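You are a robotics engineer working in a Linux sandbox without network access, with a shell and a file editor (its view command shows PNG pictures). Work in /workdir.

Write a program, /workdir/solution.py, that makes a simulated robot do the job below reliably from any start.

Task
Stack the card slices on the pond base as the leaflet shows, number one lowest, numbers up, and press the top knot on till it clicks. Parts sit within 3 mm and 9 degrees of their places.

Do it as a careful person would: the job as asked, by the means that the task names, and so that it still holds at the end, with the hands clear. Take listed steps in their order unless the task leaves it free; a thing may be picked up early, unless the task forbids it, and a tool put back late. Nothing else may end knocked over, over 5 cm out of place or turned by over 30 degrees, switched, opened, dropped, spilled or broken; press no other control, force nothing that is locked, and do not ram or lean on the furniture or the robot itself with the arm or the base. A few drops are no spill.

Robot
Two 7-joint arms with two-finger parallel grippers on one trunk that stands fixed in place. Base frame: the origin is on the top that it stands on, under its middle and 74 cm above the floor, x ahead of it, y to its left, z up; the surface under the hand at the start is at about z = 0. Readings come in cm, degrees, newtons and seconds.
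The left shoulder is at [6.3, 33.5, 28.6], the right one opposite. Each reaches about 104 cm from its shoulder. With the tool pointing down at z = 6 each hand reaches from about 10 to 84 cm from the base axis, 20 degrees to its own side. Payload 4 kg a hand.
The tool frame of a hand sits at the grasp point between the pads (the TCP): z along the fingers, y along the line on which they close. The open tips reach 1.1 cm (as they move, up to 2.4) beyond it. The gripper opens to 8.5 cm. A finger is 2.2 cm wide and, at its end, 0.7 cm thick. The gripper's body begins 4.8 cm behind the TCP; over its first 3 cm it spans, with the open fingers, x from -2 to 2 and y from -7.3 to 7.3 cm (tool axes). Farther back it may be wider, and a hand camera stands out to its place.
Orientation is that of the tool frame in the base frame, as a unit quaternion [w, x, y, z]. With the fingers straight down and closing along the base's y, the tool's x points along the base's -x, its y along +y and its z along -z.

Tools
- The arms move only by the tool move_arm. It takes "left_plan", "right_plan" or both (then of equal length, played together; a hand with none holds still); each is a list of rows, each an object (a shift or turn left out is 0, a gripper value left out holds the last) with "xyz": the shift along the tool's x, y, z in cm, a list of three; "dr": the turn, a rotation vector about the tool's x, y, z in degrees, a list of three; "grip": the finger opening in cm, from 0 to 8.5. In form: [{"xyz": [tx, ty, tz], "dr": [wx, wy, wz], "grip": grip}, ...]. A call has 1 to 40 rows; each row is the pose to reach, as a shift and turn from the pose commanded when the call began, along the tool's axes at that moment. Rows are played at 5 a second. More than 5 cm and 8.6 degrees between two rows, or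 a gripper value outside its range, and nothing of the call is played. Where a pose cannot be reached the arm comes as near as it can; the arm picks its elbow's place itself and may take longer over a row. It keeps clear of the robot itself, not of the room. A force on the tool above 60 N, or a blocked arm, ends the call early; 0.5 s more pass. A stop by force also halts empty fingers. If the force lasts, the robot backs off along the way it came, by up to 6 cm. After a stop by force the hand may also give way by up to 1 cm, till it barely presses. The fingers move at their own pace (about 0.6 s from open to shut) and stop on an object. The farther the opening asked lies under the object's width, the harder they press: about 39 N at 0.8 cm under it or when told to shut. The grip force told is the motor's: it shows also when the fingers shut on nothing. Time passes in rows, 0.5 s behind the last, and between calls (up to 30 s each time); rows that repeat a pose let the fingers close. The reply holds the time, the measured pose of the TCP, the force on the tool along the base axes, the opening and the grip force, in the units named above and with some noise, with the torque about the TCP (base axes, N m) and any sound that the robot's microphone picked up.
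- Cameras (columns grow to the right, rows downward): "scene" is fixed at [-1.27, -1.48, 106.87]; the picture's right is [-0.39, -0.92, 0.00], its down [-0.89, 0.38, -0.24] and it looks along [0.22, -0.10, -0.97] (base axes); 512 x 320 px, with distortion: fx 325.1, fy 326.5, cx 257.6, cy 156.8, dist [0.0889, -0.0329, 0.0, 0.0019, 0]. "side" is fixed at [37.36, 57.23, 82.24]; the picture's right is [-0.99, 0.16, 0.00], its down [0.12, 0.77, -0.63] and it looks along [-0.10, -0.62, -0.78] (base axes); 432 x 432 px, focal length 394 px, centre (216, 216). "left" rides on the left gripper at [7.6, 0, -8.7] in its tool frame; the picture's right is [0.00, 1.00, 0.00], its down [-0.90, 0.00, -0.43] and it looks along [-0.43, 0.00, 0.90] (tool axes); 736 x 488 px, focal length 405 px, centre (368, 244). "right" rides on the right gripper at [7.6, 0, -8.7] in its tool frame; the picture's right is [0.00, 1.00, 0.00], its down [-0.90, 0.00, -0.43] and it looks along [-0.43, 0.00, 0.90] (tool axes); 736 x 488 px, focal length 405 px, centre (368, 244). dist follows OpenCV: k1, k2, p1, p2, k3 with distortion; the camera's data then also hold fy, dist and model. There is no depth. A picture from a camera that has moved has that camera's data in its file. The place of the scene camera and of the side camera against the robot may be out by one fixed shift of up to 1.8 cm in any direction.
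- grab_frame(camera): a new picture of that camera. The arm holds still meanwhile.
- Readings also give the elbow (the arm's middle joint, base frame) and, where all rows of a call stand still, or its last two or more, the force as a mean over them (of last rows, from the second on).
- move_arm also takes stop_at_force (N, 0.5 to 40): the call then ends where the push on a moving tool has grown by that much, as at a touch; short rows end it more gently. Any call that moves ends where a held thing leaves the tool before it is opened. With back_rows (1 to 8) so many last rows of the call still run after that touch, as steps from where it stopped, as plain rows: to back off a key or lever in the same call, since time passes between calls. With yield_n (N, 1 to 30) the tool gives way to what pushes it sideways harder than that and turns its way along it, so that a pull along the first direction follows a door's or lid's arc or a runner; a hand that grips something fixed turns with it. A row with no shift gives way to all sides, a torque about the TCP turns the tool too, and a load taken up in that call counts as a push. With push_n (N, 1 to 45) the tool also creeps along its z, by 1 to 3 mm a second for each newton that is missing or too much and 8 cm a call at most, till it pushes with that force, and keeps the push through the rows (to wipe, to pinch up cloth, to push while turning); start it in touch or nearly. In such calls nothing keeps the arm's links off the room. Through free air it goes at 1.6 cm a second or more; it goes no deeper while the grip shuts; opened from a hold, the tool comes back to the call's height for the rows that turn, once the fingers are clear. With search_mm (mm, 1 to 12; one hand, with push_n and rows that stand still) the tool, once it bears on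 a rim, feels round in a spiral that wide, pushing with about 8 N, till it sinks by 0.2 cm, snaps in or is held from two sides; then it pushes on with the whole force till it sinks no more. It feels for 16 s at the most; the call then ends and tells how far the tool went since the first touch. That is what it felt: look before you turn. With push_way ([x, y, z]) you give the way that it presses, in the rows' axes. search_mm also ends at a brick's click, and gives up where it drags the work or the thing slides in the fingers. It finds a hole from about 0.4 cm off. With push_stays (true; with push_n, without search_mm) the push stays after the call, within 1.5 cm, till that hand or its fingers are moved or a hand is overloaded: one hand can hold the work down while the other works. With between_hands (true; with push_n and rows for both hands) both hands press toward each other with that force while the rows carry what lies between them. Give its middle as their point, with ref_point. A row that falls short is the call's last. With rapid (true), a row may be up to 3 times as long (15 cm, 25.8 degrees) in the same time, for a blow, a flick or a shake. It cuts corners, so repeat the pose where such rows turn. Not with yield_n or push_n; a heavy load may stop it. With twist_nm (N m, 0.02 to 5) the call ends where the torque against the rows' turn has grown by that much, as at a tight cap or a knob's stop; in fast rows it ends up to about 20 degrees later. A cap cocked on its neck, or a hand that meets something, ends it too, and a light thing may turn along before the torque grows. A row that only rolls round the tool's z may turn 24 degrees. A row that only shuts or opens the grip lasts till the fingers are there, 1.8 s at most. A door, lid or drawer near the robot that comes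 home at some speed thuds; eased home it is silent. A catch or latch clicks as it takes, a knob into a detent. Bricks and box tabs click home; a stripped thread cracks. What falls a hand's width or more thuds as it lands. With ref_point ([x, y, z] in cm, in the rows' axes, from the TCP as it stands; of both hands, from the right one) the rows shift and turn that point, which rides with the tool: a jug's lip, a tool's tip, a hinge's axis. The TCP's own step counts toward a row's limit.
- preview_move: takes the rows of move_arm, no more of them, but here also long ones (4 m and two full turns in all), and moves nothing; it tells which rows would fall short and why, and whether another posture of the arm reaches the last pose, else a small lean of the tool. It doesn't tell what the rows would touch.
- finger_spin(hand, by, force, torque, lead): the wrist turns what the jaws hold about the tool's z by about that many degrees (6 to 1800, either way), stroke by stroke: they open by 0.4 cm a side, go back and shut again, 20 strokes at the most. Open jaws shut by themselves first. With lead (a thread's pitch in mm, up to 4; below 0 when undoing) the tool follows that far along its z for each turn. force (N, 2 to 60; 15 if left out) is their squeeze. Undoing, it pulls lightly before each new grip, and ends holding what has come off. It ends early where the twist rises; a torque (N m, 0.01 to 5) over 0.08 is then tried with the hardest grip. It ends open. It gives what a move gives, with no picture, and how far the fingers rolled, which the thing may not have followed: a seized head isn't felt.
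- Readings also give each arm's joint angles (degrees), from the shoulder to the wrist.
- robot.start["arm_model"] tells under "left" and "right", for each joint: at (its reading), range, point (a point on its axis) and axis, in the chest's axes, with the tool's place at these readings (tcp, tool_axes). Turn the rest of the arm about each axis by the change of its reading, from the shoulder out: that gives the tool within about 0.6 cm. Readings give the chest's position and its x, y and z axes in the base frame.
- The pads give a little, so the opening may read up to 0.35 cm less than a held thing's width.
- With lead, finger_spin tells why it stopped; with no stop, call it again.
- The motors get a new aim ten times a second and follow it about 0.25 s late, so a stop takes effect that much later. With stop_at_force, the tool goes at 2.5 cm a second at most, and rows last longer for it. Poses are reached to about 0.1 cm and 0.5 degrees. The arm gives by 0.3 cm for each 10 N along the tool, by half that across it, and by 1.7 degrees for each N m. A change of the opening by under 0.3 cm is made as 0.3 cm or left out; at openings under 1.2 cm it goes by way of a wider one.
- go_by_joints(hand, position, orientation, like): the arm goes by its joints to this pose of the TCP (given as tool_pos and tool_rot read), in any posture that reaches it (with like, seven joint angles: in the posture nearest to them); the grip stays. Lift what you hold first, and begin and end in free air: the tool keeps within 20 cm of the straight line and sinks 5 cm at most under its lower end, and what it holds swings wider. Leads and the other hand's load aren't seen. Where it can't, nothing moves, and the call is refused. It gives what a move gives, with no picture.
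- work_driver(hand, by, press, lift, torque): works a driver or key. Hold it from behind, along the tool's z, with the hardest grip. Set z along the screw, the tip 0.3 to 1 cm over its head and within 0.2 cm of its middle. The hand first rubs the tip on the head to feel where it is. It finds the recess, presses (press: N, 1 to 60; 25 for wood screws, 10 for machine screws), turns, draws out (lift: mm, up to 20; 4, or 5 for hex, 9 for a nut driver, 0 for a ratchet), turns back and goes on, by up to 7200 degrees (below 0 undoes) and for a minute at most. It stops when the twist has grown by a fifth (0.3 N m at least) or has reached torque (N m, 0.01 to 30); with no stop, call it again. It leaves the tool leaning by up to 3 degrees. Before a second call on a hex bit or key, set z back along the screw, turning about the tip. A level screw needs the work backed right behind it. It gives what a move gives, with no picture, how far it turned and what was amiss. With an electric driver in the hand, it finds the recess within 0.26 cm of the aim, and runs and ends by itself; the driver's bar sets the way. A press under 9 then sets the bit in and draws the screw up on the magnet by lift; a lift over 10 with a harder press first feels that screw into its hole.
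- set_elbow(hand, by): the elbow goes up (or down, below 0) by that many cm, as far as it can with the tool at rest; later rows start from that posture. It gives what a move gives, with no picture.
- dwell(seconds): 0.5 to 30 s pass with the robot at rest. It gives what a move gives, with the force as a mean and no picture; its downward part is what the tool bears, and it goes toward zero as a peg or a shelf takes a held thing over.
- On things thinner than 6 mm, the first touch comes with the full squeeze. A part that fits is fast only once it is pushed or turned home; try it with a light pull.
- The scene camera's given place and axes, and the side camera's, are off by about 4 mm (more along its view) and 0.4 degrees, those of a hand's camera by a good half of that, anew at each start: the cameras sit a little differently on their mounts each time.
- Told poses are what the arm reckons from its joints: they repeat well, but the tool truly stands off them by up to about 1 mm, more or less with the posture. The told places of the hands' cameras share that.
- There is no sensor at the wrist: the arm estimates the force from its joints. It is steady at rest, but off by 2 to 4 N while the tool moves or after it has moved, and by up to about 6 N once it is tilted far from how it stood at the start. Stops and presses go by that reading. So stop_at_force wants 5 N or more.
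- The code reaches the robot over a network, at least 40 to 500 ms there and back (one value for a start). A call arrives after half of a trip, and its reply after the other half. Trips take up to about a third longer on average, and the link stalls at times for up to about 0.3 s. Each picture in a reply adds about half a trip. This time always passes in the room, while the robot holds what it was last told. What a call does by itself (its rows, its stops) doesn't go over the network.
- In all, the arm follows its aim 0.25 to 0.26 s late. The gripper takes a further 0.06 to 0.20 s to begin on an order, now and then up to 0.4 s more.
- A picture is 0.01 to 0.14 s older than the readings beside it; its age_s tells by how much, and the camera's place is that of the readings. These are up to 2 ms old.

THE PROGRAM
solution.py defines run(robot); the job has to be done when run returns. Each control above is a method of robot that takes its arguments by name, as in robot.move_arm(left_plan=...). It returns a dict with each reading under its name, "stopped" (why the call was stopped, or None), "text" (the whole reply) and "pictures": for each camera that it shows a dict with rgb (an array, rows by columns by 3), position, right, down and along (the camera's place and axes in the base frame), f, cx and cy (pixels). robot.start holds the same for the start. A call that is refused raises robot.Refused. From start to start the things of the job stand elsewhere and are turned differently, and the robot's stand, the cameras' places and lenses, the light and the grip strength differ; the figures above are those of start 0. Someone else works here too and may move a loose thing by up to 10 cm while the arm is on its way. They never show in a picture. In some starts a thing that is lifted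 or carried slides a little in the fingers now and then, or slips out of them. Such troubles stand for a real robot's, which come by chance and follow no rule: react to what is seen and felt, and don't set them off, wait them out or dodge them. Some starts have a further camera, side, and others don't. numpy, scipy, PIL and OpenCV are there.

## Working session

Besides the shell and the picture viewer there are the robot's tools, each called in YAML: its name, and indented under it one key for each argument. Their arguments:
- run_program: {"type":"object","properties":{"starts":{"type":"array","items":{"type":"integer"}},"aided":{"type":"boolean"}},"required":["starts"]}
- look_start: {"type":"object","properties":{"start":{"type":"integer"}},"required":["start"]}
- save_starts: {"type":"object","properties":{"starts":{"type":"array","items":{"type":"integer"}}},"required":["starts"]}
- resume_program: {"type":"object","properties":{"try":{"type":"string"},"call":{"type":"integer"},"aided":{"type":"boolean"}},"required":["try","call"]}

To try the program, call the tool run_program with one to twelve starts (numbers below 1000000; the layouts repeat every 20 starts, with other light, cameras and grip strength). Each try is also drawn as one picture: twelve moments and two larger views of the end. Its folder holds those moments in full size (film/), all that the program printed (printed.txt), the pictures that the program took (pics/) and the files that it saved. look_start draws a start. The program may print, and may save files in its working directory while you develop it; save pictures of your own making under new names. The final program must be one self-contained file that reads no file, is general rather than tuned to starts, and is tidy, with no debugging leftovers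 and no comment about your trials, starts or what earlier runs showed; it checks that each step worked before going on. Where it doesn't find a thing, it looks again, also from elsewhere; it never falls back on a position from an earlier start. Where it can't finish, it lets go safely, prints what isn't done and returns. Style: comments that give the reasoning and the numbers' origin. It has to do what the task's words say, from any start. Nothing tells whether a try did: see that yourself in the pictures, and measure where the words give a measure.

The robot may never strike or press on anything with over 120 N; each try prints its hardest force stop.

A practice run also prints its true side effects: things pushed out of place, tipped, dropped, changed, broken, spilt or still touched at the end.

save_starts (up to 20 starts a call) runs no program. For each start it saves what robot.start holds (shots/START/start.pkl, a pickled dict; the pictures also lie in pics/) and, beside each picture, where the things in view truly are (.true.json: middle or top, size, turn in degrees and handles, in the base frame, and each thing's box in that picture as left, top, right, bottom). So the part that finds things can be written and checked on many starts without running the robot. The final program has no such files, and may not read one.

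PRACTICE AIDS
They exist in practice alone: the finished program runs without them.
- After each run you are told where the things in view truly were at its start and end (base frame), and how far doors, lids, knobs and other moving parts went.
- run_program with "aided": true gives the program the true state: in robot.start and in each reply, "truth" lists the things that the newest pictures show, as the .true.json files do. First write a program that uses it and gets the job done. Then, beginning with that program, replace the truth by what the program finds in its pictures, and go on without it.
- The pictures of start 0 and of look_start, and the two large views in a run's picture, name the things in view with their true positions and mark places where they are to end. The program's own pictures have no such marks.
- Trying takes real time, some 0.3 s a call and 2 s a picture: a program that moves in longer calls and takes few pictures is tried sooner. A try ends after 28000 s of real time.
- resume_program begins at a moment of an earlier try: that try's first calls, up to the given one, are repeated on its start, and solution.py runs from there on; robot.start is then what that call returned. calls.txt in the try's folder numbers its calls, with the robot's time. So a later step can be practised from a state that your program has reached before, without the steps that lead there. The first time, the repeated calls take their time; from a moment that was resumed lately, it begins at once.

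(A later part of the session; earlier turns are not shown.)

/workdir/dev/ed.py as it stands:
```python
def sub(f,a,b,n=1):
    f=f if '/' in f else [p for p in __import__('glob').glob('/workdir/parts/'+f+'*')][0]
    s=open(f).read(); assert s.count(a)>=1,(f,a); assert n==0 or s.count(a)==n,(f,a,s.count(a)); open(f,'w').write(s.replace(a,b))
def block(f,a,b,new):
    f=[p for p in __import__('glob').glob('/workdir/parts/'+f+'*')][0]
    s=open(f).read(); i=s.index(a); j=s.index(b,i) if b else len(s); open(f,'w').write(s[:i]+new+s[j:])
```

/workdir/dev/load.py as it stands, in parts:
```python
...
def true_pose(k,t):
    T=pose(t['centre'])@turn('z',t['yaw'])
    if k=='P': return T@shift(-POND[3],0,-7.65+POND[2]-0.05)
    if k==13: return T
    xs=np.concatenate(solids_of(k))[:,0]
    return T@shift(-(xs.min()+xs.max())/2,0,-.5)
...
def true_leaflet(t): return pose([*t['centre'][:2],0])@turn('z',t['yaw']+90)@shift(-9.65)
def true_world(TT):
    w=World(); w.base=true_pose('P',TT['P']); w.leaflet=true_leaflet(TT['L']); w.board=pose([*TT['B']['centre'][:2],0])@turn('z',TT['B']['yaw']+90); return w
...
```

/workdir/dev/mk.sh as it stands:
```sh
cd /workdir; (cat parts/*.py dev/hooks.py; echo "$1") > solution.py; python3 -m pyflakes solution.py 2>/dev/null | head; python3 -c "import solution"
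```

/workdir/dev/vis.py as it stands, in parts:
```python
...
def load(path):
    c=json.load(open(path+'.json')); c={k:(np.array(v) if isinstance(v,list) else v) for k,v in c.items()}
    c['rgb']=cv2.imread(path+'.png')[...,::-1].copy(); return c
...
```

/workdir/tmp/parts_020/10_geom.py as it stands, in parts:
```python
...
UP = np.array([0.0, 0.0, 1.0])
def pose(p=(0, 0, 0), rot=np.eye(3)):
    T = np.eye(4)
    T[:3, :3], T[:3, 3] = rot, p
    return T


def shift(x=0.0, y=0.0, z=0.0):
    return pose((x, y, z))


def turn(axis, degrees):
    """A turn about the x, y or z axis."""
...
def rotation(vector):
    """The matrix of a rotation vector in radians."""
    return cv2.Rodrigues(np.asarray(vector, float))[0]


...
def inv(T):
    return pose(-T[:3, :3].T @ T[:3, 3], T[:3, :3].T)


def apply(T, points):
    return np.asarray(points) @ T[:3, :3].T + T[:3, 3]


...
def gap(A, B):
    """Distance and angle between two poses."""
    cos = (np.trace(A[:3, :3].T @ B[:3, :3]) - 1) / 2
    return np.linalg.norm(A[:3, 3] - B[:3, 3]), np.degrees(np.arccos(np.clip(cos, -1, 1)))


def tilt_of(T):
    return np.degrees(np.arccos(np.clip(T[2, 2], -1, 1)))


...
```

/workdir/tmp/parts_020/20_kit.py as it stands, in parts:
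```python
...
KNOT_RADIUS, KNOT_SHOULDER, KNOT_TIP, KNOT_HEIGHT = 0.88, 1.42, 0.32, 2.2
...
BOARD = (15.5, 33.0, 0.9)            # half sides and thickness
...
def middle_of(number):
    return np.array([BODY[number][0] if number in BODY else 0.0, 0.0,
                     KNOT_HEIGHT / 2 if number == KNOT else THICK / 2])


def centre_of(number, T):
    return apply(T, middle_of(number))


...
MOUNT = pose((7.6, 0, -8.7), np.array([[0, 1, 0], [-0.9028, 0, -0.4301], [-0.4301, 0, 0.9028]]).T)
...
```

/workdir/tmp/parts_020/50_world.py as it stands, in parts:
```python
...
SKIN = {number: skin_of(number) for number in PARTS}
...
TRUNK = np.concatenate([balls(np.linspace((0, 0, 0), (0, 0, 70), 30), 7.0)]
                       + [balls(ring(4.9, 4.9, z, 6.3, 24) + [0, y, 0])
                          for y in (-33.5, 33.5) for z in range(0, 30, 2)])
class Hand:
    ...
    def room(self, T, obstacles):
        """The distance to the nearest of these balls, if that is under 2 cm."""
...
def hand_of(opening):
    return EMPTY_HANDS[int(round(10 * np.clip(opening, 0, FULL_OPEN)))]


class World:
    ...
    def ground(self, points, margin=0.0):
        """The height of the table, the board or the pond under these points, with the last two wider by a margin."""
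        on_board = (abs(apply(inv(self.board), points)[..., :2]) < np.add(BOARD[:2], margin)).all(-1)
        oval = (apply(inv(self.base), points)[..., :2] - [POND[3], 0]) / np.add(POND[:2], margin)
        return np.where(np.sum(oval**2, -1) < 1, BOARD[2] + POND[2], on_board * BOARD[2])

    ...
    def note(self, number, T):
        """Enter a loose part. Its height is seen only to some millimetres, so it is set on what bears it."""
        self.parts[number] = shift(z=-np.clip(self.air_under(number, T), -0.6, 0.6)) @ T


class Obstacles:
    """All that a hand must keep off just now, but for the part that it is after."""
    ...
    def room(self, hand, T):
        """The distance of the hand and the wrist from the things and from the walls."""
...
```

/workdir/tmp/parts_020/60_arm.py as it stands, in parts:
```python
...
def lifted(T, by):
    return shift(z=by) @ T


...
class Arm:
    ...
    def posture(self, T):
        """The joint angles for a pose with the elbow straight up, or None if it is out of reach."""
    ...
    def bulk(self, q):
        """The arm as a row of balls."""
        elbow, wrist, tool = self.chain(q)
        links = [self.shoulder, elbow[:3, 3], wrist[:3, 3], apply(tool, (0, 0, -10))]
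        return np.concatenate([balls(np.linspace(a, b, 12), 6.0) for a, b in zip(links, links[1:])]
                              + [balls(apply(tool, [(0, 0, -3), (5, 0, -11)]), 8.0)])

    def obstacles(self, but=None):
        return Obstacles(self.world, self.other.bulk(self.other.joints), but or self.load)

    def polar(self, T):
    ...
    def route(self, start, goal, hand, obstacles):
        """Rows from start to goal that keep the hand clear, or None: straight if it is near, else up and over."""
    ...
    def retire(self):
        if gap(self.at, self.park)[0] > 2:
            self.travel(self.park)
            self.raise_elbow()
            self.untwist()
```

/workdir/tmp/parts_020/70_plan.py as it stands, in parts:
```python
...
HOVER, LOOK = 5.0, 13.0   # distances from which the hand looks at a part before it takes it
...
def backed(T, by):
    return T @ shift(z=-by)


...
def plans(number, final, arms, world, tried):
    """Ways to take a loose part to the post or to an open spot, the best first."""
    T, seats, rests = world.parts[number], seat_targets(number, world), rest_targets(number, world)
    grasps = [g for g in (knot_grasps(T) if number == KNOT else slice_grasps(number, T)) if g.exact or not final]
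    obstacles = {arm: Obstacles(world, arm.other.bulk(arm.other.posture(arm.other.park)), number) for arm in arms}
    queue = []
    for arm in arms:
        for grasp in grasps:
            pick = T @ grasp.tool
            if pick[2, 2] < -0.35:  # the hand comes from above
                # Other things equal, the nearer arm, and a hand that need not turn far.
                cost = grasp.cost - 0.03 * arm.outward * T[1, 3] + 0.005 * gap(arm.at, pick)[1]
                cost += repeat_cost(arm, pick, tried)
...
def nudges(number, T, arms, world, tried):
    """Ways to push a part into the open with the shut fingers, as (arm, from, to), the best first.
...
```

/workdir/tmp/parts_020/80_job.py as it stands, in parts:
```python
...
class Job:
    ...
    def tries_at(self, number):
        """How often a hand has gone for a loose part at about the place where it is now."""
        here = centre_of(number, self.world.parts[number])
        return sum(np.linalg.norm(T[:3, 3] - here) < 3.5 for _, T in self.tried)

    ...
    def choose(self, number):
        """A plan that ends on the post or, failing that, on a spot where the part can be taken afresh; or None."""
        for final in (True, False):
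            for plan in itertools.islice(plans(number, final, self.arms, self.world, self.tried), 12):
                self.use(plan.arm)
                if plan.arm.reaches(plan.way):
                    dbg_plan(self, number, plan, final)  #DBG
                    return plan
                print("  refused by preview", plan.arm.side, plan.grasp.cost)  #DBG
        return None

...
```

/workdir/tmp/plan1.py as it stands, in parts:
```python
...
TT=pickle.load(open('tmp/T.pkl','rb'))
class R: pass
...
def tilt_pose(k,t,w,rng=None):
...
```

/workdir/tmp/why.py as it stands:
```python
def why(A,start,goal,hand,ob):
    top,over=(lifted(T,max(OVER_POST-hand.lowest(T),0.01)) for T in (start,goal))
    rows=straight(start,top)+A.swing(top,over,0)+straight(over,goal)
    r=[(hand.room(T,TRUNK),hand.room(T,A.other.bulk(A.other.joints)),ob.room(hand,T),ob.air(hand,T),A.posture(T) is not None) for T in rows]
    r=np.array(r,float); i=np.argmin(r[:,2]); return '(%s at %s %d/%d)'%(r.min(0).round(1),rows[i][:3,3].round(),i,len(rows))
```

```bash
cd /workdir; cat > tmp/sim.py <<'EOF'
# offline stand-in for the robot: ideal motion, to try the planner's sequence (sight, approach, line up) on any layout
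exec(open('/workdir/tmp/plan1.py').read().split('for i in range(int(sys')[0])
def arms_of(w):
    r=R(); r.start=START; L,Rr=Arm(r,'left',w),Arm(r,'right',w); L.other=Rr; Rr.other=L
    for A in (L,Rr): A.at=A.real=A.park; A.joints=A.posture(A.park)
    return L,Rr
START=pickle.load(open('shots/0/start.pkl','rb'))
def world_of(i):
    w=true_world(TT[i]); w.parts={k:tilt_pose(k,TT[i][k],w) for k in range(1,14) if k in TT[i]}
    for k in list(w.parts): w.note(k,w.parts[k])
    return w
EOF
cat > tmp/n1.py <<'EOF'
exec(open('/workdir/tmp/sim.py').read())
w=world_of(17); w.stack=2; del w.parts[1],w.parts[2]; L,Rr=arms_of(w)
def tool(n,s):
    d=json.load(open('runs/020_start77/pics/%03d_%s.json'%(n,s))); return pose(d['position'],np.c_[d['right'],d['down'],d['along']])@inv(MOUNT)
for n in (80,84,89,93,98,102): T=tool(n,'left'); print(n,T[:3,3],T[:3,2],T[:3,0])
for p in itertools.islice(plans(3,True,(L,Rr),w,[]),4):
    pick=w.parts[3]@p.grasp.tool; goal=backed(pick,LOOK); ob=L.obstacles()
    print(p.arm.side,pick[:3,3],pick[:3,2],pick[:3,0],'room',ob.room(hand_of(8.5),goal),ob.room(hand_of(p.opening),goal),L.obstacles(3).room(hand_of(8.5),goal),[L.route(S,goal,hand_of(8.5),ob) is not None for S in (L.park,tool(84,'left'),lifted(tool(84,'left'),3))])
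EOF
python3 tmp/n1.py
```

```text
80 [28.884  9.654 25.187] [ 0.004  0.343 -0.939] [ 0.004 -0.939 -0.343]
84 [16.908  9.67  25.125] [ 0.003  0.349 -0.937] [ 0.003 -0.937 -0.349]
89 [16.91   9.425 25.121] [ 0.001  0.35  -0.937] [ 0.003 -0.937 -0.35 ]
93 [28.854  9.399 25.084] [-0.004  0.346 -0.938] [-0.001 -0.938 -0.346]
98 [28.992  9.478 25.084] [-0.004  0.346 -0.938] [-0.001 -0.938 -0.346]
102 [16.907  9.438 25.021] [-0.     0.345 -0.938] [ 0.    -0.938 -0.345]
left [17.4   -7.552  3.374] [ 0.     0.174 -0.985] [-0.    -0.985 -0.174] room 2.0 2.0 2.0 [True, True, True]
left [17.4   -7.552  3.174] [ 0.     0.174 -0.985] [-0.    -0.985 -0.174] room 2.0 2.0 2.0 [True, True, True]
left [17.4   -7.552  3.374] [ 0.     0.174 -0.985] [-0.    -0.985 -0.174] room 2.0 2.0 2.0 [True, True, True]
left [17.4   -7.552  3.174] [ 0.     0.174 -0.985] [-0.    -0.985 -0.174] room 2.0 2.0 2.0 [True, True, True]
```

```bash
cd /workdir; ls runs/020_start77/film; sed -n 50,60p runs/020_start77/calls.txt; python3 - <<'EOF'
exec(open('/workdir/dev/load.py').read())
for j in sorted(glob.glob('runs/020_start77/pics/*t.json'))[2:44]:
    d=json.load(open(j)); T=pose(d['position'],np.c_[d['right'],d['down'],d['along']])@inv(MOUNT); print(j[-14:-5],T[:3,3].round(1),T[:3,2].round(2),T[:3,0].round(2))
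EOF
```

```text
00_0s.png
01_25s.png
02_58s.png
03_89s.png
04_116s.png
05_151s.png
06_197s.png
07_251s.png
08_316s.png
09_417s.png
10_515s.png
11_632s.png
50 83.0 s grab_frame
51 84.5 s move_arm
52 86.0 s move_arm
53 86.2 s grab_frame
54 89.0 s move_arm
55 89.2 s grab_frame
56 90.3 s move_arm
57 96.4 s move_arm
58 97.5 s move_arm
59 99.0 s move_arm
60 99.2 s grab_frame
/009_left [33. 42. 34.] [ 0.   -0.13 -0.99] [-0.01 -0.99  0.13]
/012_left [33. 12. 34.] [ 0.01 -0.14 -0.99] [-0.   -0.99  0.14]
016_right [ 33.  -41.9  34.1] [-0.    0.14 -0.99] [0.   0.99 0.14]
018_right [ 33.  -11.9  34.1] [-0.    0.14 -0.99] [0.   0.99 0.14]
023_right [29.   9.6 25.2] [ 0.    0.17 -0.98] [0.   0.98 0.17]
026_right [17.   9.5 25.2] [ 0.    0.18 -0.98] [0.   0.98 0.18]
029_right [17.6 22.7 16.3] [-0.02  0.18 -0.98] [0.01 0.98 0.18]
031_right [17.5 24.2  8.5] [-0.02  0.19 -0.98] [0.01 0.98 0.19]
034_right [17.4 25.1  3.7] [-0.    0.2  -0.98] [0.   0.98 0.2 ]
037_right [17.3 25.1  9. ] [ 0.    0.2  -0.98] [0.   0.98 0.2 ]
040_right [23.   9.7 21.3] [ 0.    0.2  -0.98] [0.   0.98 0.2 ]
046_right [22.9  9.6 11.9] [ 0.    0.2  -0.98] [0.   0.98 0.2 ]
051_right [29.   9.7 25.2] [-0.    0.18 -0.98] [-0.    0.98  0.18]
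054_right [16.9  9.6 25.1] [-0.    0.18 -0.98] [0.   0.98 0.18]
057_right [36.7 -9.6 16.1] [ 0.02  0.18 -0.98] [-0.01  0.98  0.18]
059_right [37.  -8.2  8.2] [-0.01  0.18 -0.98] [-0.    0.98  0.18]
062_right [37.  -7.3  3.4] [-0.    0.19 -0.98] [-0.    0.98  0.19]
065_right [37.  -7.3  8.7] [-0.    0.19 -0.98] [-0.    0.98  0.19]
068_right [22.9  9.7 21. ] [-0.    0.19 -0.98] [0.   0.98 0.19]
074_right [23.   9.7 12.6] [ 0.    0.19 -0.98] [-0.    0.98  0.19]
/080_left [28.9  9.7 25.2] [ 0.    0.34 -0.94] [ 0.   -0.94 -0.34]
/084_left [16.9  9.7 25.1] [ 0.    0.35 -0.94] [ 0.   -0.94 -0.35]
/089_left [16.9  9.4 25.1] [ 0.    0.35 -0.94] [ 0.   -0.94 -0.35]
/093_left [28.9  9.4 25.1] [-0.    0.35 -0.94] [-0.   -0.94 -0.35]
/098_left [29.   9.5 25.1] [-0.    0.35 -0.94] [-0.   -0.94 -0.35]
/102_left [16.9  9.4 25. ] [-0.    0.35 -0.94] [ 0.   -0.94 -0.35]
/107_left [17.   9.5 25. ] [-0.    0.35 -0.94] [ 0.   -0.94 -0.35]
/110_left [29.   9.5 25. ] [-0.    0.34 -0.94] [ 0.   -0.94 -0.34]
/116_left [29.   9.5 25. ] [ 0.    0.34 -0.94] [ 0.   -0.94 -0.34]
/119_left [16.9  9.5 25.1] [ 0.    0.34 -0.94] [ 0.   -0.94 -0.34]
130_right [16.9 -5.3 16.6] [ 0.  0. -1.] [0.97 0.26 0.  ]
/137_left [29.   9.4 25.1] [ 0.    0.17 -0.99] [-0.    0.99  0.17]
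/141_left [16.9  9.4 25. ] [ 0.    0.17 -0.99] [-0.    0.99  0.17]
/143_left [ 18.3 -13.5  16.1] [ 0.01  0.17 -0.98] [0.22 0.96 0.17]
/145_left [ 18.  -12.4   8.1] [ 0.04  0.17 -0.98] [0.23 0.96 0.18]
/148_left [ 18.2 -11.5   3.2] [ 0.04  0.17 -0.98] [0.23 0.96 0.18]
/151_left [ 18.2 -11.6   8.4] [ 0.05  0.18 -0.98] [0.23 0.96 0.18]
/153_left [22.9  9.1 20.9] [ 0.    0.18 -0.98] [0.   0.98 0.18]
/159_left [22.9  9.1 13.5] [ 0.01  0.18 -0.98] [0.   0.98 0.18]
/164_left [17.  11.  25.3] [ 0.    0.18 -0.98] [ 0.   -0.98 -0.18]
/168_left [28.9 11.  25.3] [ 0.    0.18 -0.98] [ 0.   -0.98 -0.18]
/170_left [40.9 22.7 16.1] [-0.16 -0.03 -0.99] [ 0.95  0.28 -0.16]
```

View /workdir/runs/020_start77/film.png

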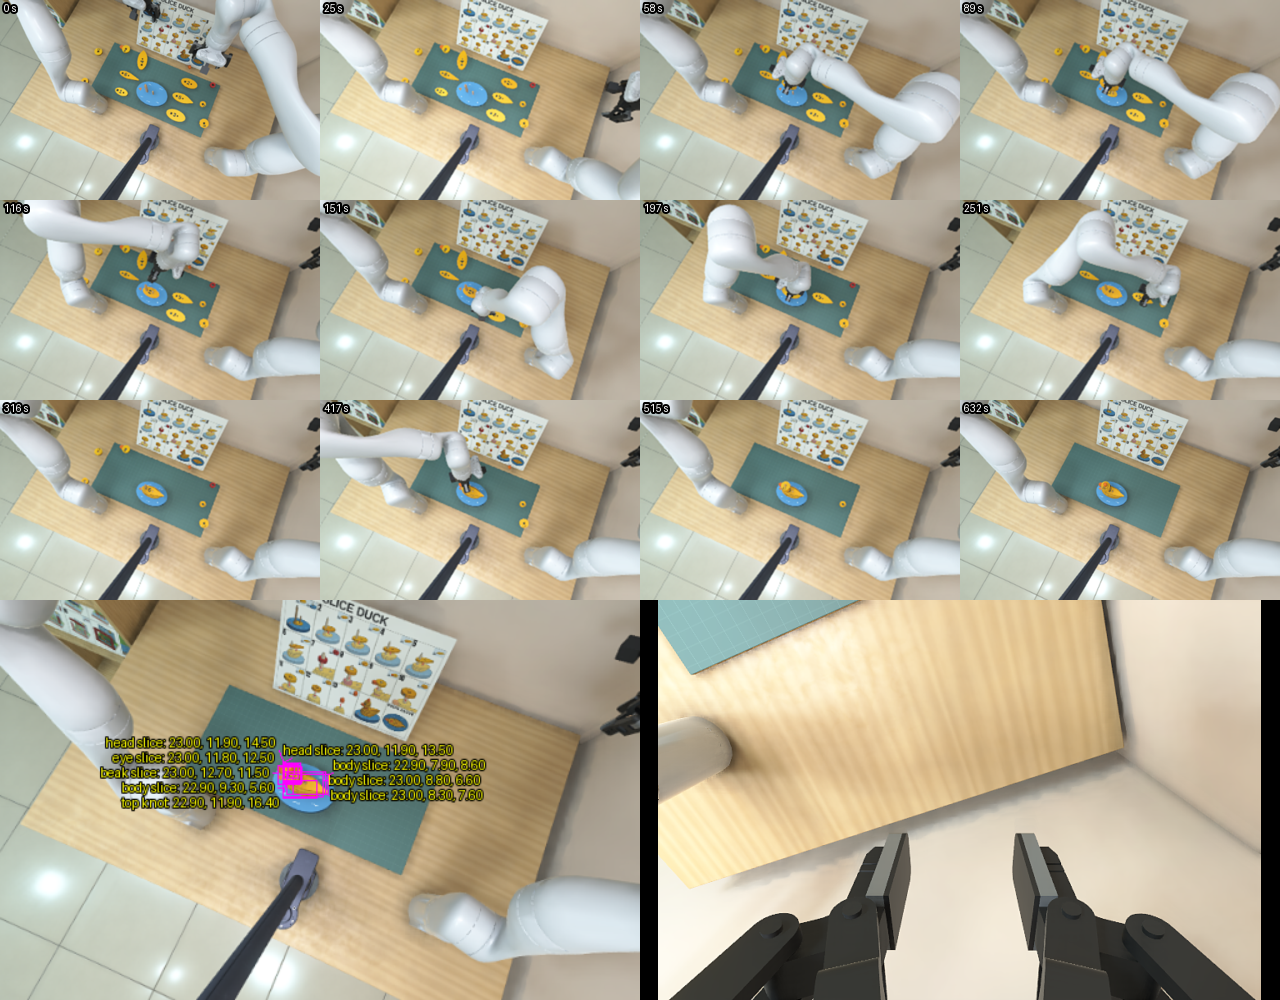

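```bash
cd /workdir; cat > tmp/e.py <<'EOF'
exec(open('/workdir/dev/ed.py').read())
sub('60','''    def obstacles(self, but=None):
        return Obstacles(self.world, self.other.bulk(self.other.joints), but or self.load)
''','''    def is_parked(self):
        return gap(self.at, self.park)[0] < 2

    def obstacles(self, but=None, later=False):
        """What the hand must keep off: now or, if later, once the other arm has made way."""
        other = self.other
        joints = other.posture(other.park) if later and not other.is_parked() else other.joints
        return Obstacles(self.world, other.bulk(joints), but or self.load)
''')
sub('60','''        if gap(self.at, self.park)[0] > 2:
''','''        if not self.is_parked():
''')
sub('70','''{arm: Obstacles(world, arm.other.bulk(arm.other.posture(arm.other.park)), number) for arm in arms}''','''{arm: arm.obstacles(number, later=True) for arm in arms}''',2)
sub('80','''        for final in (True, False):
''','''        for final in (True, False) if self.tries_at(number) < 3 else (False, True):
''')
sub('80','''        """A plan that ends on the post or, failing that, on a spot where the part can be taken afresh; or None."""
''','''        """A plan that ends on the post or, if none does or three have failed, on a better spot; else None."""
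''')
EOF
python3 tmp/e.py; cat > tmp/rl.py <<'EOF'
# the planner on random layouts that are drawn like the twenty known ones
exec(open('/workdir/tmp/sim.py').read())
def rest(k,xy,yaw,w):
    if k==13:
        z=float(w.ground(np.r_[xy,0])); return pose([*xy,z+KNOT_RADIUS])@turn('z',yaw)@turn('y',90)@shift(z=-1.1)
    T=pose([*xy,BOARD[2]])@turn('z',yaw)@pose(-middle_of(k)*[1,1,0]); P=apply(T,SKIN[k]); l=apply(inv(w.board),P)[:,:2]; c=apply(inv(w.board),[*xy,0])[:2]
    if (abs(c)<BOARD[:2]).all(): return T
    if not (abs(l)<BOARD[:2]).all(1).any(): return shift(z=-BOARD[2])@T
    a=int(np.argmax(abs(c)-BOARD[:2])); n=np.zeros(3); n[a]=np.sign(c[a]); d=(l[:,a]*n[a]).max()-BOARD[a]
    E=w.board@pose(n*BOARD[a]+UP*BOARD[2]); return E@pose(rot=rotation(np.cross(UP,n)*np.arcsin(min(.9/d,.9))))@inv(E)@T
def layout(seed):
    rng=np.random.default_rng(seed); i=rng.integers(20); w=true_world(TT[i]); j=rng.integers(20)
    w.leaflet=w.base@inv(true_pose('P',TT[j]['P']))@true_leaflet(TT[j]['L']); w.leaflet[2,3]=0
    for k in (1,3,5,2,6,4,7,8,9,10,11,12,13):
        for _ in range(300):
            j=rng.integers(20)
            if k not in TT[j]: continue
            t=TT[j][k]; xy=np.array(t['centre'][:2])-TT[j]['P']['centre'][:2]+TT[i]['P']['centre'][:2]; yaw=t['yaw']
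            if abs(yaw+90)>.5 or k==13: xy=xy+rng.normal(0,2,2); yaw=rng.uniform(0,360)
            T=rest(k,xy,yaw,w); P=apply(T,SKIN[k])
            if (w.ground(P,.3)>2).any() or np.min(np.linalg.norm(P[:,None,:2]-TRUNK[None,::6,:2],axis=2)-TRUNK[::6,3])<1: continue
            l=apply(inv(w.leaflet),P)
            if ((l[:,0]>-.2)&(abs(l[:,1])<21.2)).any() or (P[:,2]-w.ground(P)).min()<-.15: continue
            if any(cKDTree(apply(Q,SKIN[n])[:,:2]).query(P[:,:2])[0].min()<.6 for n,Q in w.parts.items()): continue
            w.parts[k]=T; break
    return w
if __name__=='__main__':
  for seed in range(int(sys.argv[1]),int(sys.argv[2]),2):
    w=layout(seed); L,Rr=arms_of(w); out=[]; t0=time.time()
    for k in range(1,14):
        if k in w.parts:
            T=w.parts[k]; p=next(plans(k,True,(L,Rr),w,[]),None)
            if p is None:
                p=next(plans(k,False,(L,Rr),w,[]),None)
                if p is None: out.append('%d:NONE-%s@%s/%d'%(k,next(nudges(k,T,(L,Rr),w,[]),None) is not None,centre_of(k,T).round(1),tilt_of(T)))
                else: out.append('%d:RELAY%.0f'%(k,p.grasp.cost))
            del w.parts[k]
        w.stack=k
    print(seed,' '.join(out),'%.0fs'%(time.time()-t0),flush=True)
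EOF
export OMP_NUM_THREADS=1; (timeout 500 python3 tmp/rl.py 0 120 > tmp/o0 2>&1 & timeout 500 python3 tmp/rl.py 1 120 > tmp/o1 2>&1; wait); cat tmp/o0 tmp/o1 | wc -l; cat tmp/o0 tmp/o1 | grep -c RELAY; cat tmp/o0 tmp/o1 | grep -E "NONE|Error|Trace"
```

```text
114
43
9 4:NONE-True@[52.   2.2  1.4]/0 12s
91 4:NONE-True@[53.8  4.1  1.2]/13 14s
```

```bash
cd /workdir; bash dev/mk.sh "DROP=0.25; CAP=1000"; tail -1 solution.py
```

```text
DROP=0.25; CAP=1000
```

run_program:
  starts: [100,103,105,107,108,110,111,113,115,116,117,119]
  aided: true

```text
start 100: the program ran to its end; ended at 627 s after 442 calls; force stops 0; side effects: none; picture: runs/021_start100/film.png
truly, at the start (base frame, cm): body slice middle [17.4, 10.0, 1.4], turned -90.0 degrees; body slice middle [36.9, -22.5, 1.4], turned -90.0 degrees; body slice middle [17.4, -22.5, 1.4], turned -90.0 degrees; body slice middle [38.3, 4.5, 1.4], turned -161.0 degrees; body slice middle [27.4, -22.5, 1.4], turned -90.0 degrees; body slice middle [27.4, 10.0, 1.4], turned -90.0 degrees; neck slice middle [25.4, -43.9, 0.5], turned 28.0 degrees; head slice middle [18.1, 32.5, 0.5], turned 57.0 degrees; beak slice middle [38.5, 32.3, 0.5], turned -65.0 degrees; eye slice middle [20.4, -34.5, 1.4], turned 130.0 degrees; head slice middle [36.4, 20.0, 1.4], turned -29.0 degrees; head slice middle [29.8, -33.1, 1.4], turned 100.0 degrees; top knot middle [45.3, 13.2, 0.9], turned 59.0 degrees; duck model leaflet middle [56.9, -6.0, 13.3], turned -90.0 degrees; duck model board middle [27.4, -6.0, 0.5], turned -90.0 degrees; pond base middle [22.9, -6.0, 8.6], turned -90.0 degrees
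truly, at the end (base frame, cm): body slice middle [22.9, -5.5, 3.6], turned -90.0 degrees; body slice middle [23.0, -5.6, 4.6], turned -90.0 degrees; body slice middle [23.0, -5.8, 5.6], turned -90.0 degrees; body slice middle [23.0, -6.3, 6.6], turned -89.0 degrees; body slice middle [23.0, -6.7, 7.6], turned -90.0 degrees; body slice middle [23.0, -7.2, 8.6], turned -89.0 degrees; neck slice middle [23.0, -3.2, 9.6], turned -89.0 degrees; head slice middle [23.0, -3.2, 10.6], turned -89.0 degrees; beak slice middle [22.9, -2.3, 11.5], turned -87.0 degrees; eye slice middle [23.0, -3.2, 12.5], turned -90.0 degrees; head slice middle [23.0, -3.2, 13.5], turned -90.0 degrees; head slice middle [23.0, -3.2, 14.5], turned -90.0 degrees; top knot middle [22.9, -3.2, 16.4], turned 126.0 degrees

start 103: the program ran to its end; ended at 659 s after 471 calls; force stops 0; side effects: none; picture: runs/021_start103/film.png
truly, at the start (base frame, cm): body slice middle [27.4, 25.0, 1.4], turned -90.0 degrees; body slice middle [46.9, -7.5, 1.4], turned -90.0 degrees; body slice middle [27.4, -7.5, 1.4], turned -90.0 degrees; body slice middle [47.2, 21.0, 1.4], turned 14.0 degrees; body slice middle [37.4, -7.5, 1.4], turned -90.0 degrees; body slice middle [37.4, 25.0, 1.4], turned -90.0 degrees; neck slice middle [42.9, -24.8, 1.1], turned 133.0 degrees; head slice middle [27.4, 37.0, 1.4], turned -90.0 degrees; beak slice middle [39.4, 48.1, 0.5], turned -158.0 degrees; eye slice middle [23.0, -22.8, 1.4], turned -122.0 degrees; head slice middle [53.2, 40.9, 1.3], turned 165.0 degrees; head slice middle [36.9, -24.4, 1.2], turned 99.0 degrees; top knot middle [52.4, -7.9, 1.8], turned -149.0 degrees; pond base middle [32.9, 9.0, 8.6], turned -90.0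 degrees; duck model board middle [37.4, 9.0, 0.5], turned -90.0 degrees; duck model leaflet middle [65.8, 10.2, 13.3], turned -92.0 degrees
truly, at the end (base frame, cm): body slice middle [32.9, 9.6, 3.6], turned -91.0 degrees; body slice middle [32.9, 9.5, 4.6], turned -90.0 degrees; body slice middle [32.9, 9.3, 5.6], turned -90.0 degrees; body slice middle [32.9, 8.7, 6.6], turned -90.0 degrees; body slice middle [32.9, 8.2, 7.6], turned -90.0 degrees; body slice middle [32.9, 7.8, 8.6], turned -90.0 degrees; neck slice middle [32.9, 11.9, 9.6], turned -90.0 degrees; head slice middle [32.9, 11.9, 10.6], turned -90.0 degrees; beak slice middle [32.9, 12.7, 11.5], turned -90.0 degrees; eye slice middle [32.8, 11.8, 12.5], turned -89.0 degrees; head slice middle [32.8, 11.8, 13.5], turned -89.0 degrees; head slice middle [32.9, 11.8, 14.5], turned -90.0 degrees; top knot middle [32.9, 11.8, 16.4], turned -168.0 degrees

start 105: the program ran to its end; ended at 817 s after 483 calls; force stops 0; side effects: none; picture: runs/021_start105/film.png
truly, at the start (base frame, cm): body slice middle [17.4, 30.0, 1.4], turned -90.0 degrees; body slice middle [36.9, -2.5, 1.4], turned -90.0 degrees; body slice middle [17.4, -2.5, 1.4], turned -90.0 degrees; body slice middle [42.5, 14.5, 1.4], turned -91.0 degrees; body slice middle [27.4, -2.5, 1.4], turned -90.0 degrees; body slice middle [27.4, 30.0, 1.4], turned -90.0 degrees; neck slice middle [34.5, -17.8, 1.4], turned 87.0 degrees; head slice middle [19.1, 52.7, 0.5], turned 117.0 degrees; beak slice middle [39.2, 49.3, 0.9], turned -155.0 degrees; eye slice middle [5.1, -16.2, 0.5], turned 38.0 degrees; head slice middle [35.3, 39.3, 1.4], turned 15.0 degrees; head slice middle [26.7, -24.0,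 0.5], turned -86.0 degrees; top knot middle [45.2, -3.3, 0.9], turned -35.0 degrees; duck model leaflet middle [56.9, 14.0, 13.3], turned -90.0 degrees; duck model board middle [27.4, 14.0, 0.5], turned -90.0 degrees; pond base middle [22.9, 14.0, 8.6], turned -90.0 degrees
truly, at the end (base frame, cm): body slice middle [23.0, 14.5, 3.6], turned -90.0 degrees; body slice middle [23.0, 14.4, 4.6], turned -90.0 degrees; body slice middle [22.9, 14.3, 5.6], turned -91.0 degrees; body slice middle [22.9, 13.8, 6.6], turned -91.0 degrees; body slice middle [22.9, 13.2, 7.6], turned -91.0 degrees; body slice middle [23.0, 12.8, 8.6], turned -90.0 degrees; neck slice middle [23.0, 16.9, 9.6], turned -90.0 degrees; head slice middle [22.9, 16.9, 10.6], turned -90.0 degrees; beak slice middle [22.9, 17.7, 11.5], turned -90.0 degrees; eye slice middle [23.0, 16.8, 12.5], turned -90.0 degrees; head slice middle [23.0, 16.9, 13.5], turned -90.0 degrees; head slice middle [23.0, 16.9, 14.5], turned -90.0 degrees; top knot middle [22.9, 16.8, 16.4], turned -28.0 degrees; duck model leaflet middle [56.9, 14.0, 13.3], turned -90.0 degrees

start 107: the program ran to its end; ended at 734 s after 572 calls; force stops 0; side effects: none; picture: runs/021_start107/film.png
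truly, at the start (base frame, cm): body slice middle [22.4, 30.0, 1.4], turned -90.0 degrees; body slice middle [41.9, -2.5, 1.4], turned -90.0 degrees; body slice middle [22.4, -2.5, 1.4], turned -90.0 degrees; body slice middle [41.9, 30.0, 1.4], turned -90.0 degrees; body slice middle [32.4, -2.5, 1.4], turned -90.0 degrees; body slice middle [32.4, 30.0, 1.4], turned -90.0 degrees; neck slice middle [42.3, -23.8, 0.5], turned -138.0 degrees; head slice middle [22.4, 42.0, 1.4], turned -90.0 degrees; beak slice middle [38.2, 43.1, 1.4], turned 103.0 degrees; eye slice middle [16.3, -17.5, 1.2], turned -27.0 degrees; head slice middle [27.9, 50.8, 0.5], turned 103.0 degrees; head slice middle [43.5, -14.5, 1.4], turned 33.0 degrees; top knot middle [49.5, 23.2, 0.9], turned -4.0 degrees; duck model leaflet middle [61.9, 14.0, 13.3], turned -90.0 degrees; pond base middle [27.9, 14.0, 8.6], turned -90.0 degrees; duck model board middle [32.4, 14.0, 0.5], turned -90.0 degrees
truly, at the end (base frame, cm): body slice middle [28.0, 14.6, 3.6], turned -90.0 degrees; body slice middle [28.0, 14.5, 4.6], turned -90.0 degrees; body slice middle [28.0, 14.3, 5.6], turned -90.0 degrees; body slice middle [27.9, 13.9, 6.6], turned -90.0 degrees; body slice middle [28.0, 13.4, 7.6], turned -90.0 degrees; body slice middle [28.0, 12.9, 8.6], turned -90.0 degrees; head slice middle [28.0, 17.0, 10.6], turned -90.0 degrees; beak slice middle [27.9, 17.8, 11.5], turned -90.0 degrees; eye slice middle [28.0, 16.9, 12.5], turned -90.0 degrees; head slice middle [28.0, 16.9, 13.5], turned -90.0 degrees; head slice middle [27.9, 16.9, 14.5], turned -90.0 degrees; top knot middle [27.9, 16.9, 16.4], turned -25.0 degrees; duck model leaflet middle [61.9, 14.0, 13.3], turned -90.0 degrees

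start 108: the program ran to its end; ended at 503 s after 376 calls; force stops 0; side effects: none; picture: runs/021_start108/film.png
truly, at the start (base frame, cm): body slice middle [27.4, 10.0, 1.4], turned -90.0 degrees; body slice middle [46.9, -22.5, 1.4], turned -90.0 degrees; body slice middle [27.4, -22.5, 1.4], turned -90.0 degrees; body slice middle [47.4, 10.7, 1.4], turned -37.0 degrees; body slice middle [37.4, -22.5, 1.4], turned -90.0 degrees; body slice middle [37.4, 10.0, 1.4], turned -90.0 degrees; neck slice middle [50.7, -35.5, 1.4], turned -38.0 degrees; head slice middle [24.0, 32.1, 0.5], turned -96.0 degrees; beak slice middle [51.1, 24.9, 1.4], turned 85.0 degrees; eye slice middle [19.9, -34.7, 1.0], turned -30.0 degrees; head slice middle [37.4, 22.0, 1.4], turned -90.0 degrees; head slice middle [40.9, -32.8, 1.4], turned -89.0 degrees; top knot middle [50.8, -5.1, 1.8], turned 152.0 degrees; pond base middle [32.9, -6.0, 8.6], turned -90.0 degrees; duck model leaflet middle [66.8, -11.1, 13.3], turned -90.0 degrees; duck model board middle [37.4, -6.0, 0.5], turned -90.0 degrees
truly, at the end (base frame, cm): body slice middle [32.9, -5.5, 3.6], turned -90.0 degrees; body slice middle [33.0, -5.6, 4.6], turned -90.0 degrees; body slice middle [32.9, -5.8, 5.6], turned -90.0 degrees; body slice middle [32.9, -6.2, 6.6], turned -90.0 degrees; body slice middle [32.9, -6.8, 7.6], turned -90.0 degrees; body slice middle [33.0, -7.2, 8.6], turned -90.0 degrees; neck slice middle [32.9, -3.2, 9.6], turned -86.0 degrees; head slice middle [32.9, -3.2, 10.6], turned -92.0 degrees; beak slice middle [32.9, -2.4, 11.5], turned -90.0 degrees; eye slice middle [32.9, -3.2, 12.5], turned -90.0 degrees; head slice middle [32.9, -3.2, 13.5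], turned -90.0 degrees; head slice middle [32.9, -3.2, 14.5], turned -90.0 degrees; top knot middle [32.9, -3.2, 16.4], turned -100.0 degrees

start 110: the program ran to its end; ended at 844 s after 503 calls; force stops 0; side effects: none; picture: runs/021_start110/film.png
truly, at the start (base frame, cm): body slice middle [22.4, 15.0, 1.4], turned -90.0 degrees; body slice middle [48.1, -17.6, 1.3], turned 89.0 degrees; body slice middle [22.4, -17.5, 1.4], turned -90.0 degrees; body slice middle [43.4, 14.9, 1.4], turned 78.0 degrees; body slice middle [32.4, -17.5, 1.4], turned -90.0 degrees; body slice middle [32.4, 15.0, 1.4], turned -90.0 degrees; neck slice middle [39.4, -40.2, 0.5], turned 140.0 degrees; head slice middle [22.4, 27.0, 1.4], turned -90.0 degrees; beak slice middle [45.0, 32.2, 1.4], turned 166.0 degrees; eye slice middle [25.2, -29.1, 1.4], turned -69.0 degrees; head slice middle [33.3, 37.6, 0.5], turned -68.0 degrees; head slice middle [48.3, -39.0, 0.5], turned -82.0 degrees; top knot middle [47.6, -0.3, 1.8], turned 92.0 degrees; duck model leaflet middle [61.9, -1.0, 13.3], turned -90.0 degrees; duck model board middle [32.4, -1.0, 0.5], turned -90.0 degrees; pond base middle [27.9, -1.0, 8.6], turned -90.0 degrees
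truly, at the end (base frame, cm): body slice middle [28.0, -0.4, 3.6], turned -90.0 degrees; body slice middle [28.0, -0.5, 4.6], turned -90.0 degrees; body slice middle [28.0, -0.7, 5.6], turned -90.0 degrees; body slice middle [28.0, -1.2, 6.6], turned -90.0 degrees; body slice middle [28.0, -1.7, 7.6], turned -90.0 degrees; body slice middle [28.0, -2.2, 8.6], turned -90.0 degrees; neck slice middle [28.0, 1.9, 9.6], turned -90.0 degrees; head slice middle [28.0, 1.9, 10.6], turned -90.0 degrees; beak slice middle [28.0, 2.8, 11.5], turned -90.0 degrees; eye slice middle [28.0, 1.9, 12.5], turned -90.0 degrees; head slice middle [28.0, 1.9, 13.5], turned -90.0 degrees; head slice middle [28.0, 1.9, 14.5], turned -90.0 degrees; top knot middle [28.0, 1.9, 16.4], turned 7.0 degrees

start 111: the program ran to its end; ended at 554 s after 362 calls; force stops 0; side effects: none; picture: runs/021_start111/film.png
truly, at the start (base frame, cm): body slice middle [22.4, 30.0, 1.4], turned -90.0 degrees; body slice middle [41.9, -2.5, 1.4], turned -90.0 degrees; body slice middle [22.4, -2.5, 1.4], turned -90.0 degrees; body slice middle [41.9, 30.0, 1.4], turned -90.0 degrees; body slice middle [32.4, -2.5, 1.4], turned -90.0 degrees; body slice middle [32.4, 30.0, 1.4], turned -90.0 degrees; neck slice middle [36.8, -24.7, 0.5], turned -78.0 degrees; head slice middle [22.4, 42.0, 1.4], turned -90.0 degrees; beak slice middle [41.9, 41.5, 1.4], turned -90.0 degrees; eye slice middle [10.2, -7.9, 0.5], turned 100.0 degrees; head slice middle [46.2, 51.6, 0.5], turned 72.0 degrees; head slice middle [48.8, -16.6, 1.1], turned -159.0 degrees; top knot middle [42.9, 19.8, 1.8], turned 94.0 degrees; pond base middle [27.9, 14.0, 8.6], turned -90.0 degrees; duck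 model leaflet middle [60.7, 11.8, 13.3], turned -93.0 degrees; duck model board middle [32.4, 14.0, 0.5], turned -90.0 degrees
truly, at the end (base frame, cm): body slice middle [27.9, 14.5, 3.6], turned -90.0 degrees; body slice middle [27.9, 14.4, 4.6], turned -90.0 degrees; body slice middle [27.8, 14.2, 5.6], turned -90.0 degrees; body slice middle [27.9, 13.8, 6.6], turned -90.0 degrees; body slice middle [27.9, 13.3, 7.6], turned -90.0 degrees; body slice middle [27.9, 12.8, 8.6], turned -90.0 degrees; neck slice middle [27.9, 16.9, 9.6], turned -90.0 degrees; head slice middle [27.9, 16.8, 10.6], turned -90.0 degrees; beak slice middle [27.9, 17.7, 11.5], turned -91.0 degrees; eye slice middle [27.9, 16.8, 12.5], turned -92.0 degrees; head slice middle [27.9, 16.8, 13.5], turned -90.0 degrees; head slice middle [27.9, 16.8, 14.5], turned -90.0 degrees; top knot middle [27.9, 16.8, 16.4], turned 48.0 degrees

start 113: the program ran to its end; ended at 769 s after 518 calls; force stops 0; side effects: none; picture: runs/021_start113/film.png
truly, at the start (base frame, cm): body slice middle [17.4, 25.0, 1.4], turned -90.0 degrees; body slice middle [36.9, -7.5, 1.4], turned -90.0 degrees; body slice middle [17.4, -7.5, 1.4], turned -90.0 degrees; body slice middle [36.9, 25.0, 1.4], turned -90.0 degrees; body slice middle [27.4, -7.5, 1.4], turned -90.0 degrees; body slice middle [27.4, 25.0, 1.4], turned -90.0 degrees; neck slice middle [40.2, -24.4, 1.3], turned 77.0 degrees; head slice middle [17.4, 37.0, 1.4], turned -90.0 degrees; beak slice middle [40.3, 44.9, 0.9], turned -130.0 degrees; eye slice middle [18.5, -19.3, 1.4], turned -116.0 degrees; head slice middle [44.2, 36.2, 1.1], turned 73.0 degrees; head slice middle [25.0, -29.7, 0.5],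 turned 43.0 degrees; top knot middle [47.3, 24.5, 0.9], turned 98.0 degrees; duck model leaflet middle [55.3, -0.8, 13.3], turned -88.0 degrees; duck model board middle [27.4, 9.0, 0.5], turned -90.0 degrees; pond base middle [22.9, 9.0, 8.6], turned -90.0 degrees
truly, at the end (base frame, cm): body slice middle [22.9, 9.6, 3.6], turned -90.0 degrees; body slice middle [22.9, 9.5, 4.6], turned -90.0 degrees; body slice middle [22.9, 9.2, 5.6], turned -91.0 degrees; body slice middle [22.9, 8.7, 6.6], turned -91.0 degrees; body slice middle [22.9, 8.2, 7.6], turned -90.0 degrees; body slice middle [22.9, 7.8, 8.6], turned -90.0 degrees; head slice middle [22.9, 11.9, 10.6], turned -91.0 degrees; beak slice middle [22.9, 12.7, 11.5], turned -90.0 degrees; eye slice middle [22.9, 11.8, 12.5], turned -90.0 degrees; head slice middle [22.9, 11.8, 13.5], turned -90.0 degrees; head slice middle [23.0, 11.8, 14.5], turned -92.0 degrees; top knot middle [22.9, 11.8, 16.4], turned 42.0 degrees

start 115: the program ran to its end; ended at 598 s after 394 calls; force stops 0; side effects: none; picture: runs/021_start115/film.png
truly, at the start (base frame, cm): body slice middle [22.4, 25.0, 1.4], turned -90.0 degrees; body slice middle [41.9, -7.5, 1.4], turned -90.0 degrees; body slice middle [22.4, -7.5, 1.4], turned -90.0 degrees; body slice middle [44.7, 18.1, 1.4], turned -64.0 degrees; body slice middle [32.4, -7.5, 1.4], turned -90.0 degrees; body slice middle [48.5, -5.1, 1.2], turned 83.0 degrees; neck slice middle [41.1, -27.8, 0.5], turned 8.0 degrees; head slice middle [22.4, 37.0, 1.4], turned -90.0 degrees; beak slice middle [44.5, 48.6, 0.5], turned -51.0 degrees; eye slice middle [17.4, -22.8, 1.4], turned -131.0 degrees; head slice middle [40.5, 32.4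, 1.4], turned -33.0 degrees; head slice middle [45.5, -19.6, 1.4], turned -1.0 degrees; top knot middle [45.6, 7.1, 1.8], turned -121.0 degrees; duck model leaflet middle [61.9, 9.0, 13.3], turned -90.0 degrees; duck model board middle [32.4, 9.0, 0.5], turned -90.0 degrees; pond base middle [27.9, 9.0, 8.6], turned -90.0 degrees
truly, at the end (base frame, cm): body slice middle [28.2, 9.6, 3.6], turned -90.0 degrees; body slice middle [28.2, 9.5, 4.6], turned -90.0 degrees; body slice middle [28.2, 9.2, 5.6], turned -90.0 degrees; body slice middle [28.2, 8.7, 6.6], turned -90.0 degrees; body slice middle [28.2, 8.3, 7.6], turned -89.0 degrees; body slice middle [28.2, 7.8, 8.6], turned -90.0 degrees; neck slice middle [28.2, 11.8, 9.6], turned -89.0 degrees; head slice middle [28.2, 11.8, 10.6], turned -91.0 degrees; beak slice middle [28.2, 12.7, 11.5], turned -90.0 degrees; eye slice middle [28.2, 11.9, 12.5], turned -90.0 degrees; head slice middle [28.2, 11.9, 13.5], turned -90.0 degrees; head slice middle [28.2, 11.9, 14.5], turned -90.0 degrees; top knot middle [28.2, 11.8, 16.4], turned 98.0 degrees

start 116: the program ran to its end; ended at 753 s after 417 calls; force stops 0; side effects: none; picture: runs/021_start116/film.png
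truly, at the start (base frame, cm): body slice middle [22.4, 25.0, 1.4], turned -90.0 degrees; body slice middle [41.9, -7.5, 1.4], turned -90.0 degrees; body slice middle [22.4, -7.5, 1.4], turned -90.0 degrees; body slice middle [41.9, 25.0, 1.4], turned -90.0 degrees; body slice middle [32.4, -7.5, 1.4], turned -90.0 degrees; body slice middle [32.4, 25.0, 1.4], turned -90.0 degrees; neck slice middle [35.4, -19.6, 1.4], turned -54.0 degrees; head slice middle [22.4, 37.0, 1.4], turned -90.0 degrees; beak slice middle [49.8, 37.5, 1.0], turned 89.0 degrees; eye slice middle [24.8, -20.9, 1.4], turned 28.0 degrees; head slice middle [41.3, 44.0, 1.0], turned 22.0 degrees; head slice middle [34.5, -27.9, 0.5], turned 10.0 degrees; top knot middle [50.5, 1.9, 0.9], turned -41.0 degrees; duck model leaflet middle [61.7, 9.9, 13.3], turned -91.0 degrees; pond base middle [27.9, 9.0, 8.6], turned -90.0 degrees; duck model board middle [32.4, 9.0, 0.5], turned -90.0 degrees
truly, at the end (base frame, cm): body slice middle [27.9, 9.5, 3.6], turned -90.0 degrees; body slice middle [27.9, 9.4, 4.6], turned -90.0 degrees; body slice middle [27.9, 9.2, 5.6], turned -90.0 degrees; body slice middle [27.9, 8.7, 6.6], turned -90.0 degrees; body slice middle [27.9, 8.2, 7.6], turned -89.0 degrees; body slice middle [28.0, 7.7, 8.6], turned -89.0 degrees; neck slice middle [27.9, 11.8, 9.6], turned -90.0 degrees; head slice middle [27.9, 11.8, 10.6], turned -90.0 degrees; beak slice middle [27.9, 12.6, 11.5], turned -90.0 degrees; eye slice middle [27.9, 11.8, 12.5], turned -91.0 degrees; head slice middle [27.9, 11.8, 13.5], turned -89.0 degrees; head slice middle [27.9, 11.8, 14.5], turned -90.0 degrees; top knot middle [27.9, 11.8, 16.4], turned -82.0 degrees

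start 117: the program ran to its end; ended at 475 s after 177 calls; force stops 0; side effects: none; picture: runs/021_start117/film.png
truly, at the start (base frame, cm): body slice middle [17.4, 25.0, 1.4], turned -90.0 degrees; body slice middle [36.9, -7.5, 1.4], turned -90.0 degrees; body slice middle [17.4, -7.5, 1.4], turned -90.0 degrees; body slice middle [39.2, 22.3, 1.4], turned 17.0 degrees; body slice middle [27.4, -7.5, 1.4], turned -90.0 degrees; body slice middle [27.4, 25.0, 1.4], turned -90.0 degrees; neck slice middle [41.2, -19.8, 1.4], turned 8.0 degrees; head slice middle [15.0, 46.5, 0.5], turned -64.0 degrees; beak slice middle [41.5, 34.6, 1.4], turned -93.0 degrees; eye slice middle [19.5, -22.8, 1.4], turned -66.0 degrees; head slice middle [33.8, 47.9, 0.5], turned 103.0 degrees; head slice middle [28.9, -18.6, 1.4], turned -36.0 degrees; top knot middle [46.2, -4.2, 0.9], turned 25.0 degrees; duck model leaflet middle [56.9, 9.0, 13.3], turned -90.0 degrees; duck model board middle [27.4, 9.0, 0.5], turned -90.0 degrees; pond base middle [22.9, 9.0, 8.6], turned -90.0 degrees
truly, at the end (base frame, cm): body slice middle [2.6, 6.5, 2.0], turned -174.0 degrees; body slice middle [36.9, -7.5, 1.4], turned -90.0 degrees; body slice middle [17.4, -7.5, 1.4], turned -90.0 degrees; body slice middle [39.2, 22.3, 1.4], turned 17.0 degrees; body slice middle [27.4, -7.5, 1.4], turned -90.0 degrees; body slice middle [27.4, 25.0, 1.4], turned -90.0 degrees; neck slice middle [41.2, -19.8, 1.4], turned 8.0 degrees; head slice middle [15.0, 46.5, 0.5], turned -64.0 degrees; beak slice middle [41.5, 34.6, 1.4], turned -93.0 degrees; eye slice middle [19.5, -22.8, 1.4], turned -66.0 degrees; head slice middle [33.8, 47.9, 0.5], turned 103.0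 degrees; head slice middle [28.9, -18.6, 1.4], turned -36.0 degrees; top knot middle [46.2, -4.2, 0.9], turned 25.0 degrees

start 119: the program ran to its end; ended at 553 s after 418 calls; force stops 0; side effects: none; picture: runs/021_start119/film.png
truly, at the start (base frame, cm): body slice middle [27.4, 15.0, 1.4], turned -90.0 degrees; body slice middle [46.9, -17.5, 1.4], turned -90.0 degrees; body slice middle [27.4, -17.5, 1.4], turned -90.0 degrees; body slice middle [46.9, 15.0, 1.4], turned -90.0 degrees; body slice middle [37.4, -17.5, 1.4], turned -90.0 degrees; body slice middle [37.4, 15.0, 1.4], turned -90.0 degrees; neck slice middle [40.3, -33.6, 1.4], turned 93.0 degrees; head slice middle [27.3, 36.4, 0.5], turned -84.0 degrees; beak slice middle [49.3, 29.7, 1.4], turned 135.0 degrees; eye slice middle [15.0, -28.2, 0.5], turned -164.0 degrees; head slice middle [37.4, 27.0, 1.4], turned -90.0 degrees; head slice middle [48.3, -34.3, 1.3], turned -16.0 degrees; top knot middle [47.4, 5.6, 1.8], turned 126.0 degrees; pond base middle [32.9, -1.0, 8.6], turned -90.0 degrees; duck model board middle [37.4, -1.0, 0.5], turned -90.0 degrees; duck model leaflet middle [66.6, -1.8, 13.3], turned -89.0 degrees
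truly, at the end (base frame, cm): body slice middle [32.9, -0.4, 3.6], turned -90.0 degrees; body slice middle [33.0, -0.5, 4.6], turned -90.0 degrees; body slice middle [32.9, -0.8, 5.6], turned -90.0 degrees; body slice middle [32.9, -1.2, 6.6], turned -90.0 degrees; body slice middle [32.9, -1.8, 7.6], turned -90.0 degrees; body slice middle [32.9, -2.3, 8.6], turned -90.0 degrees; neck slice middle [32.9, 1.8, 9.6], turned -90.0 degrees; head slice middle [32.9, 1.8, 10.6], turned -90.0 degrees; beak slice middle [32.9, 2.7, 11.5], turned -90.0 degrees; eye slice middle [32.9, 1.8, 12.5], turned -89.0 degrees; head slice middle [32.9, 1.8, 13.5], turned -90.0 degrees; head slice middle [32.9, 1.9, 14.5], turned -90.0 degrees; top knot middle [32.9, 1.8, 16.4], turned 49.0 degrees
```

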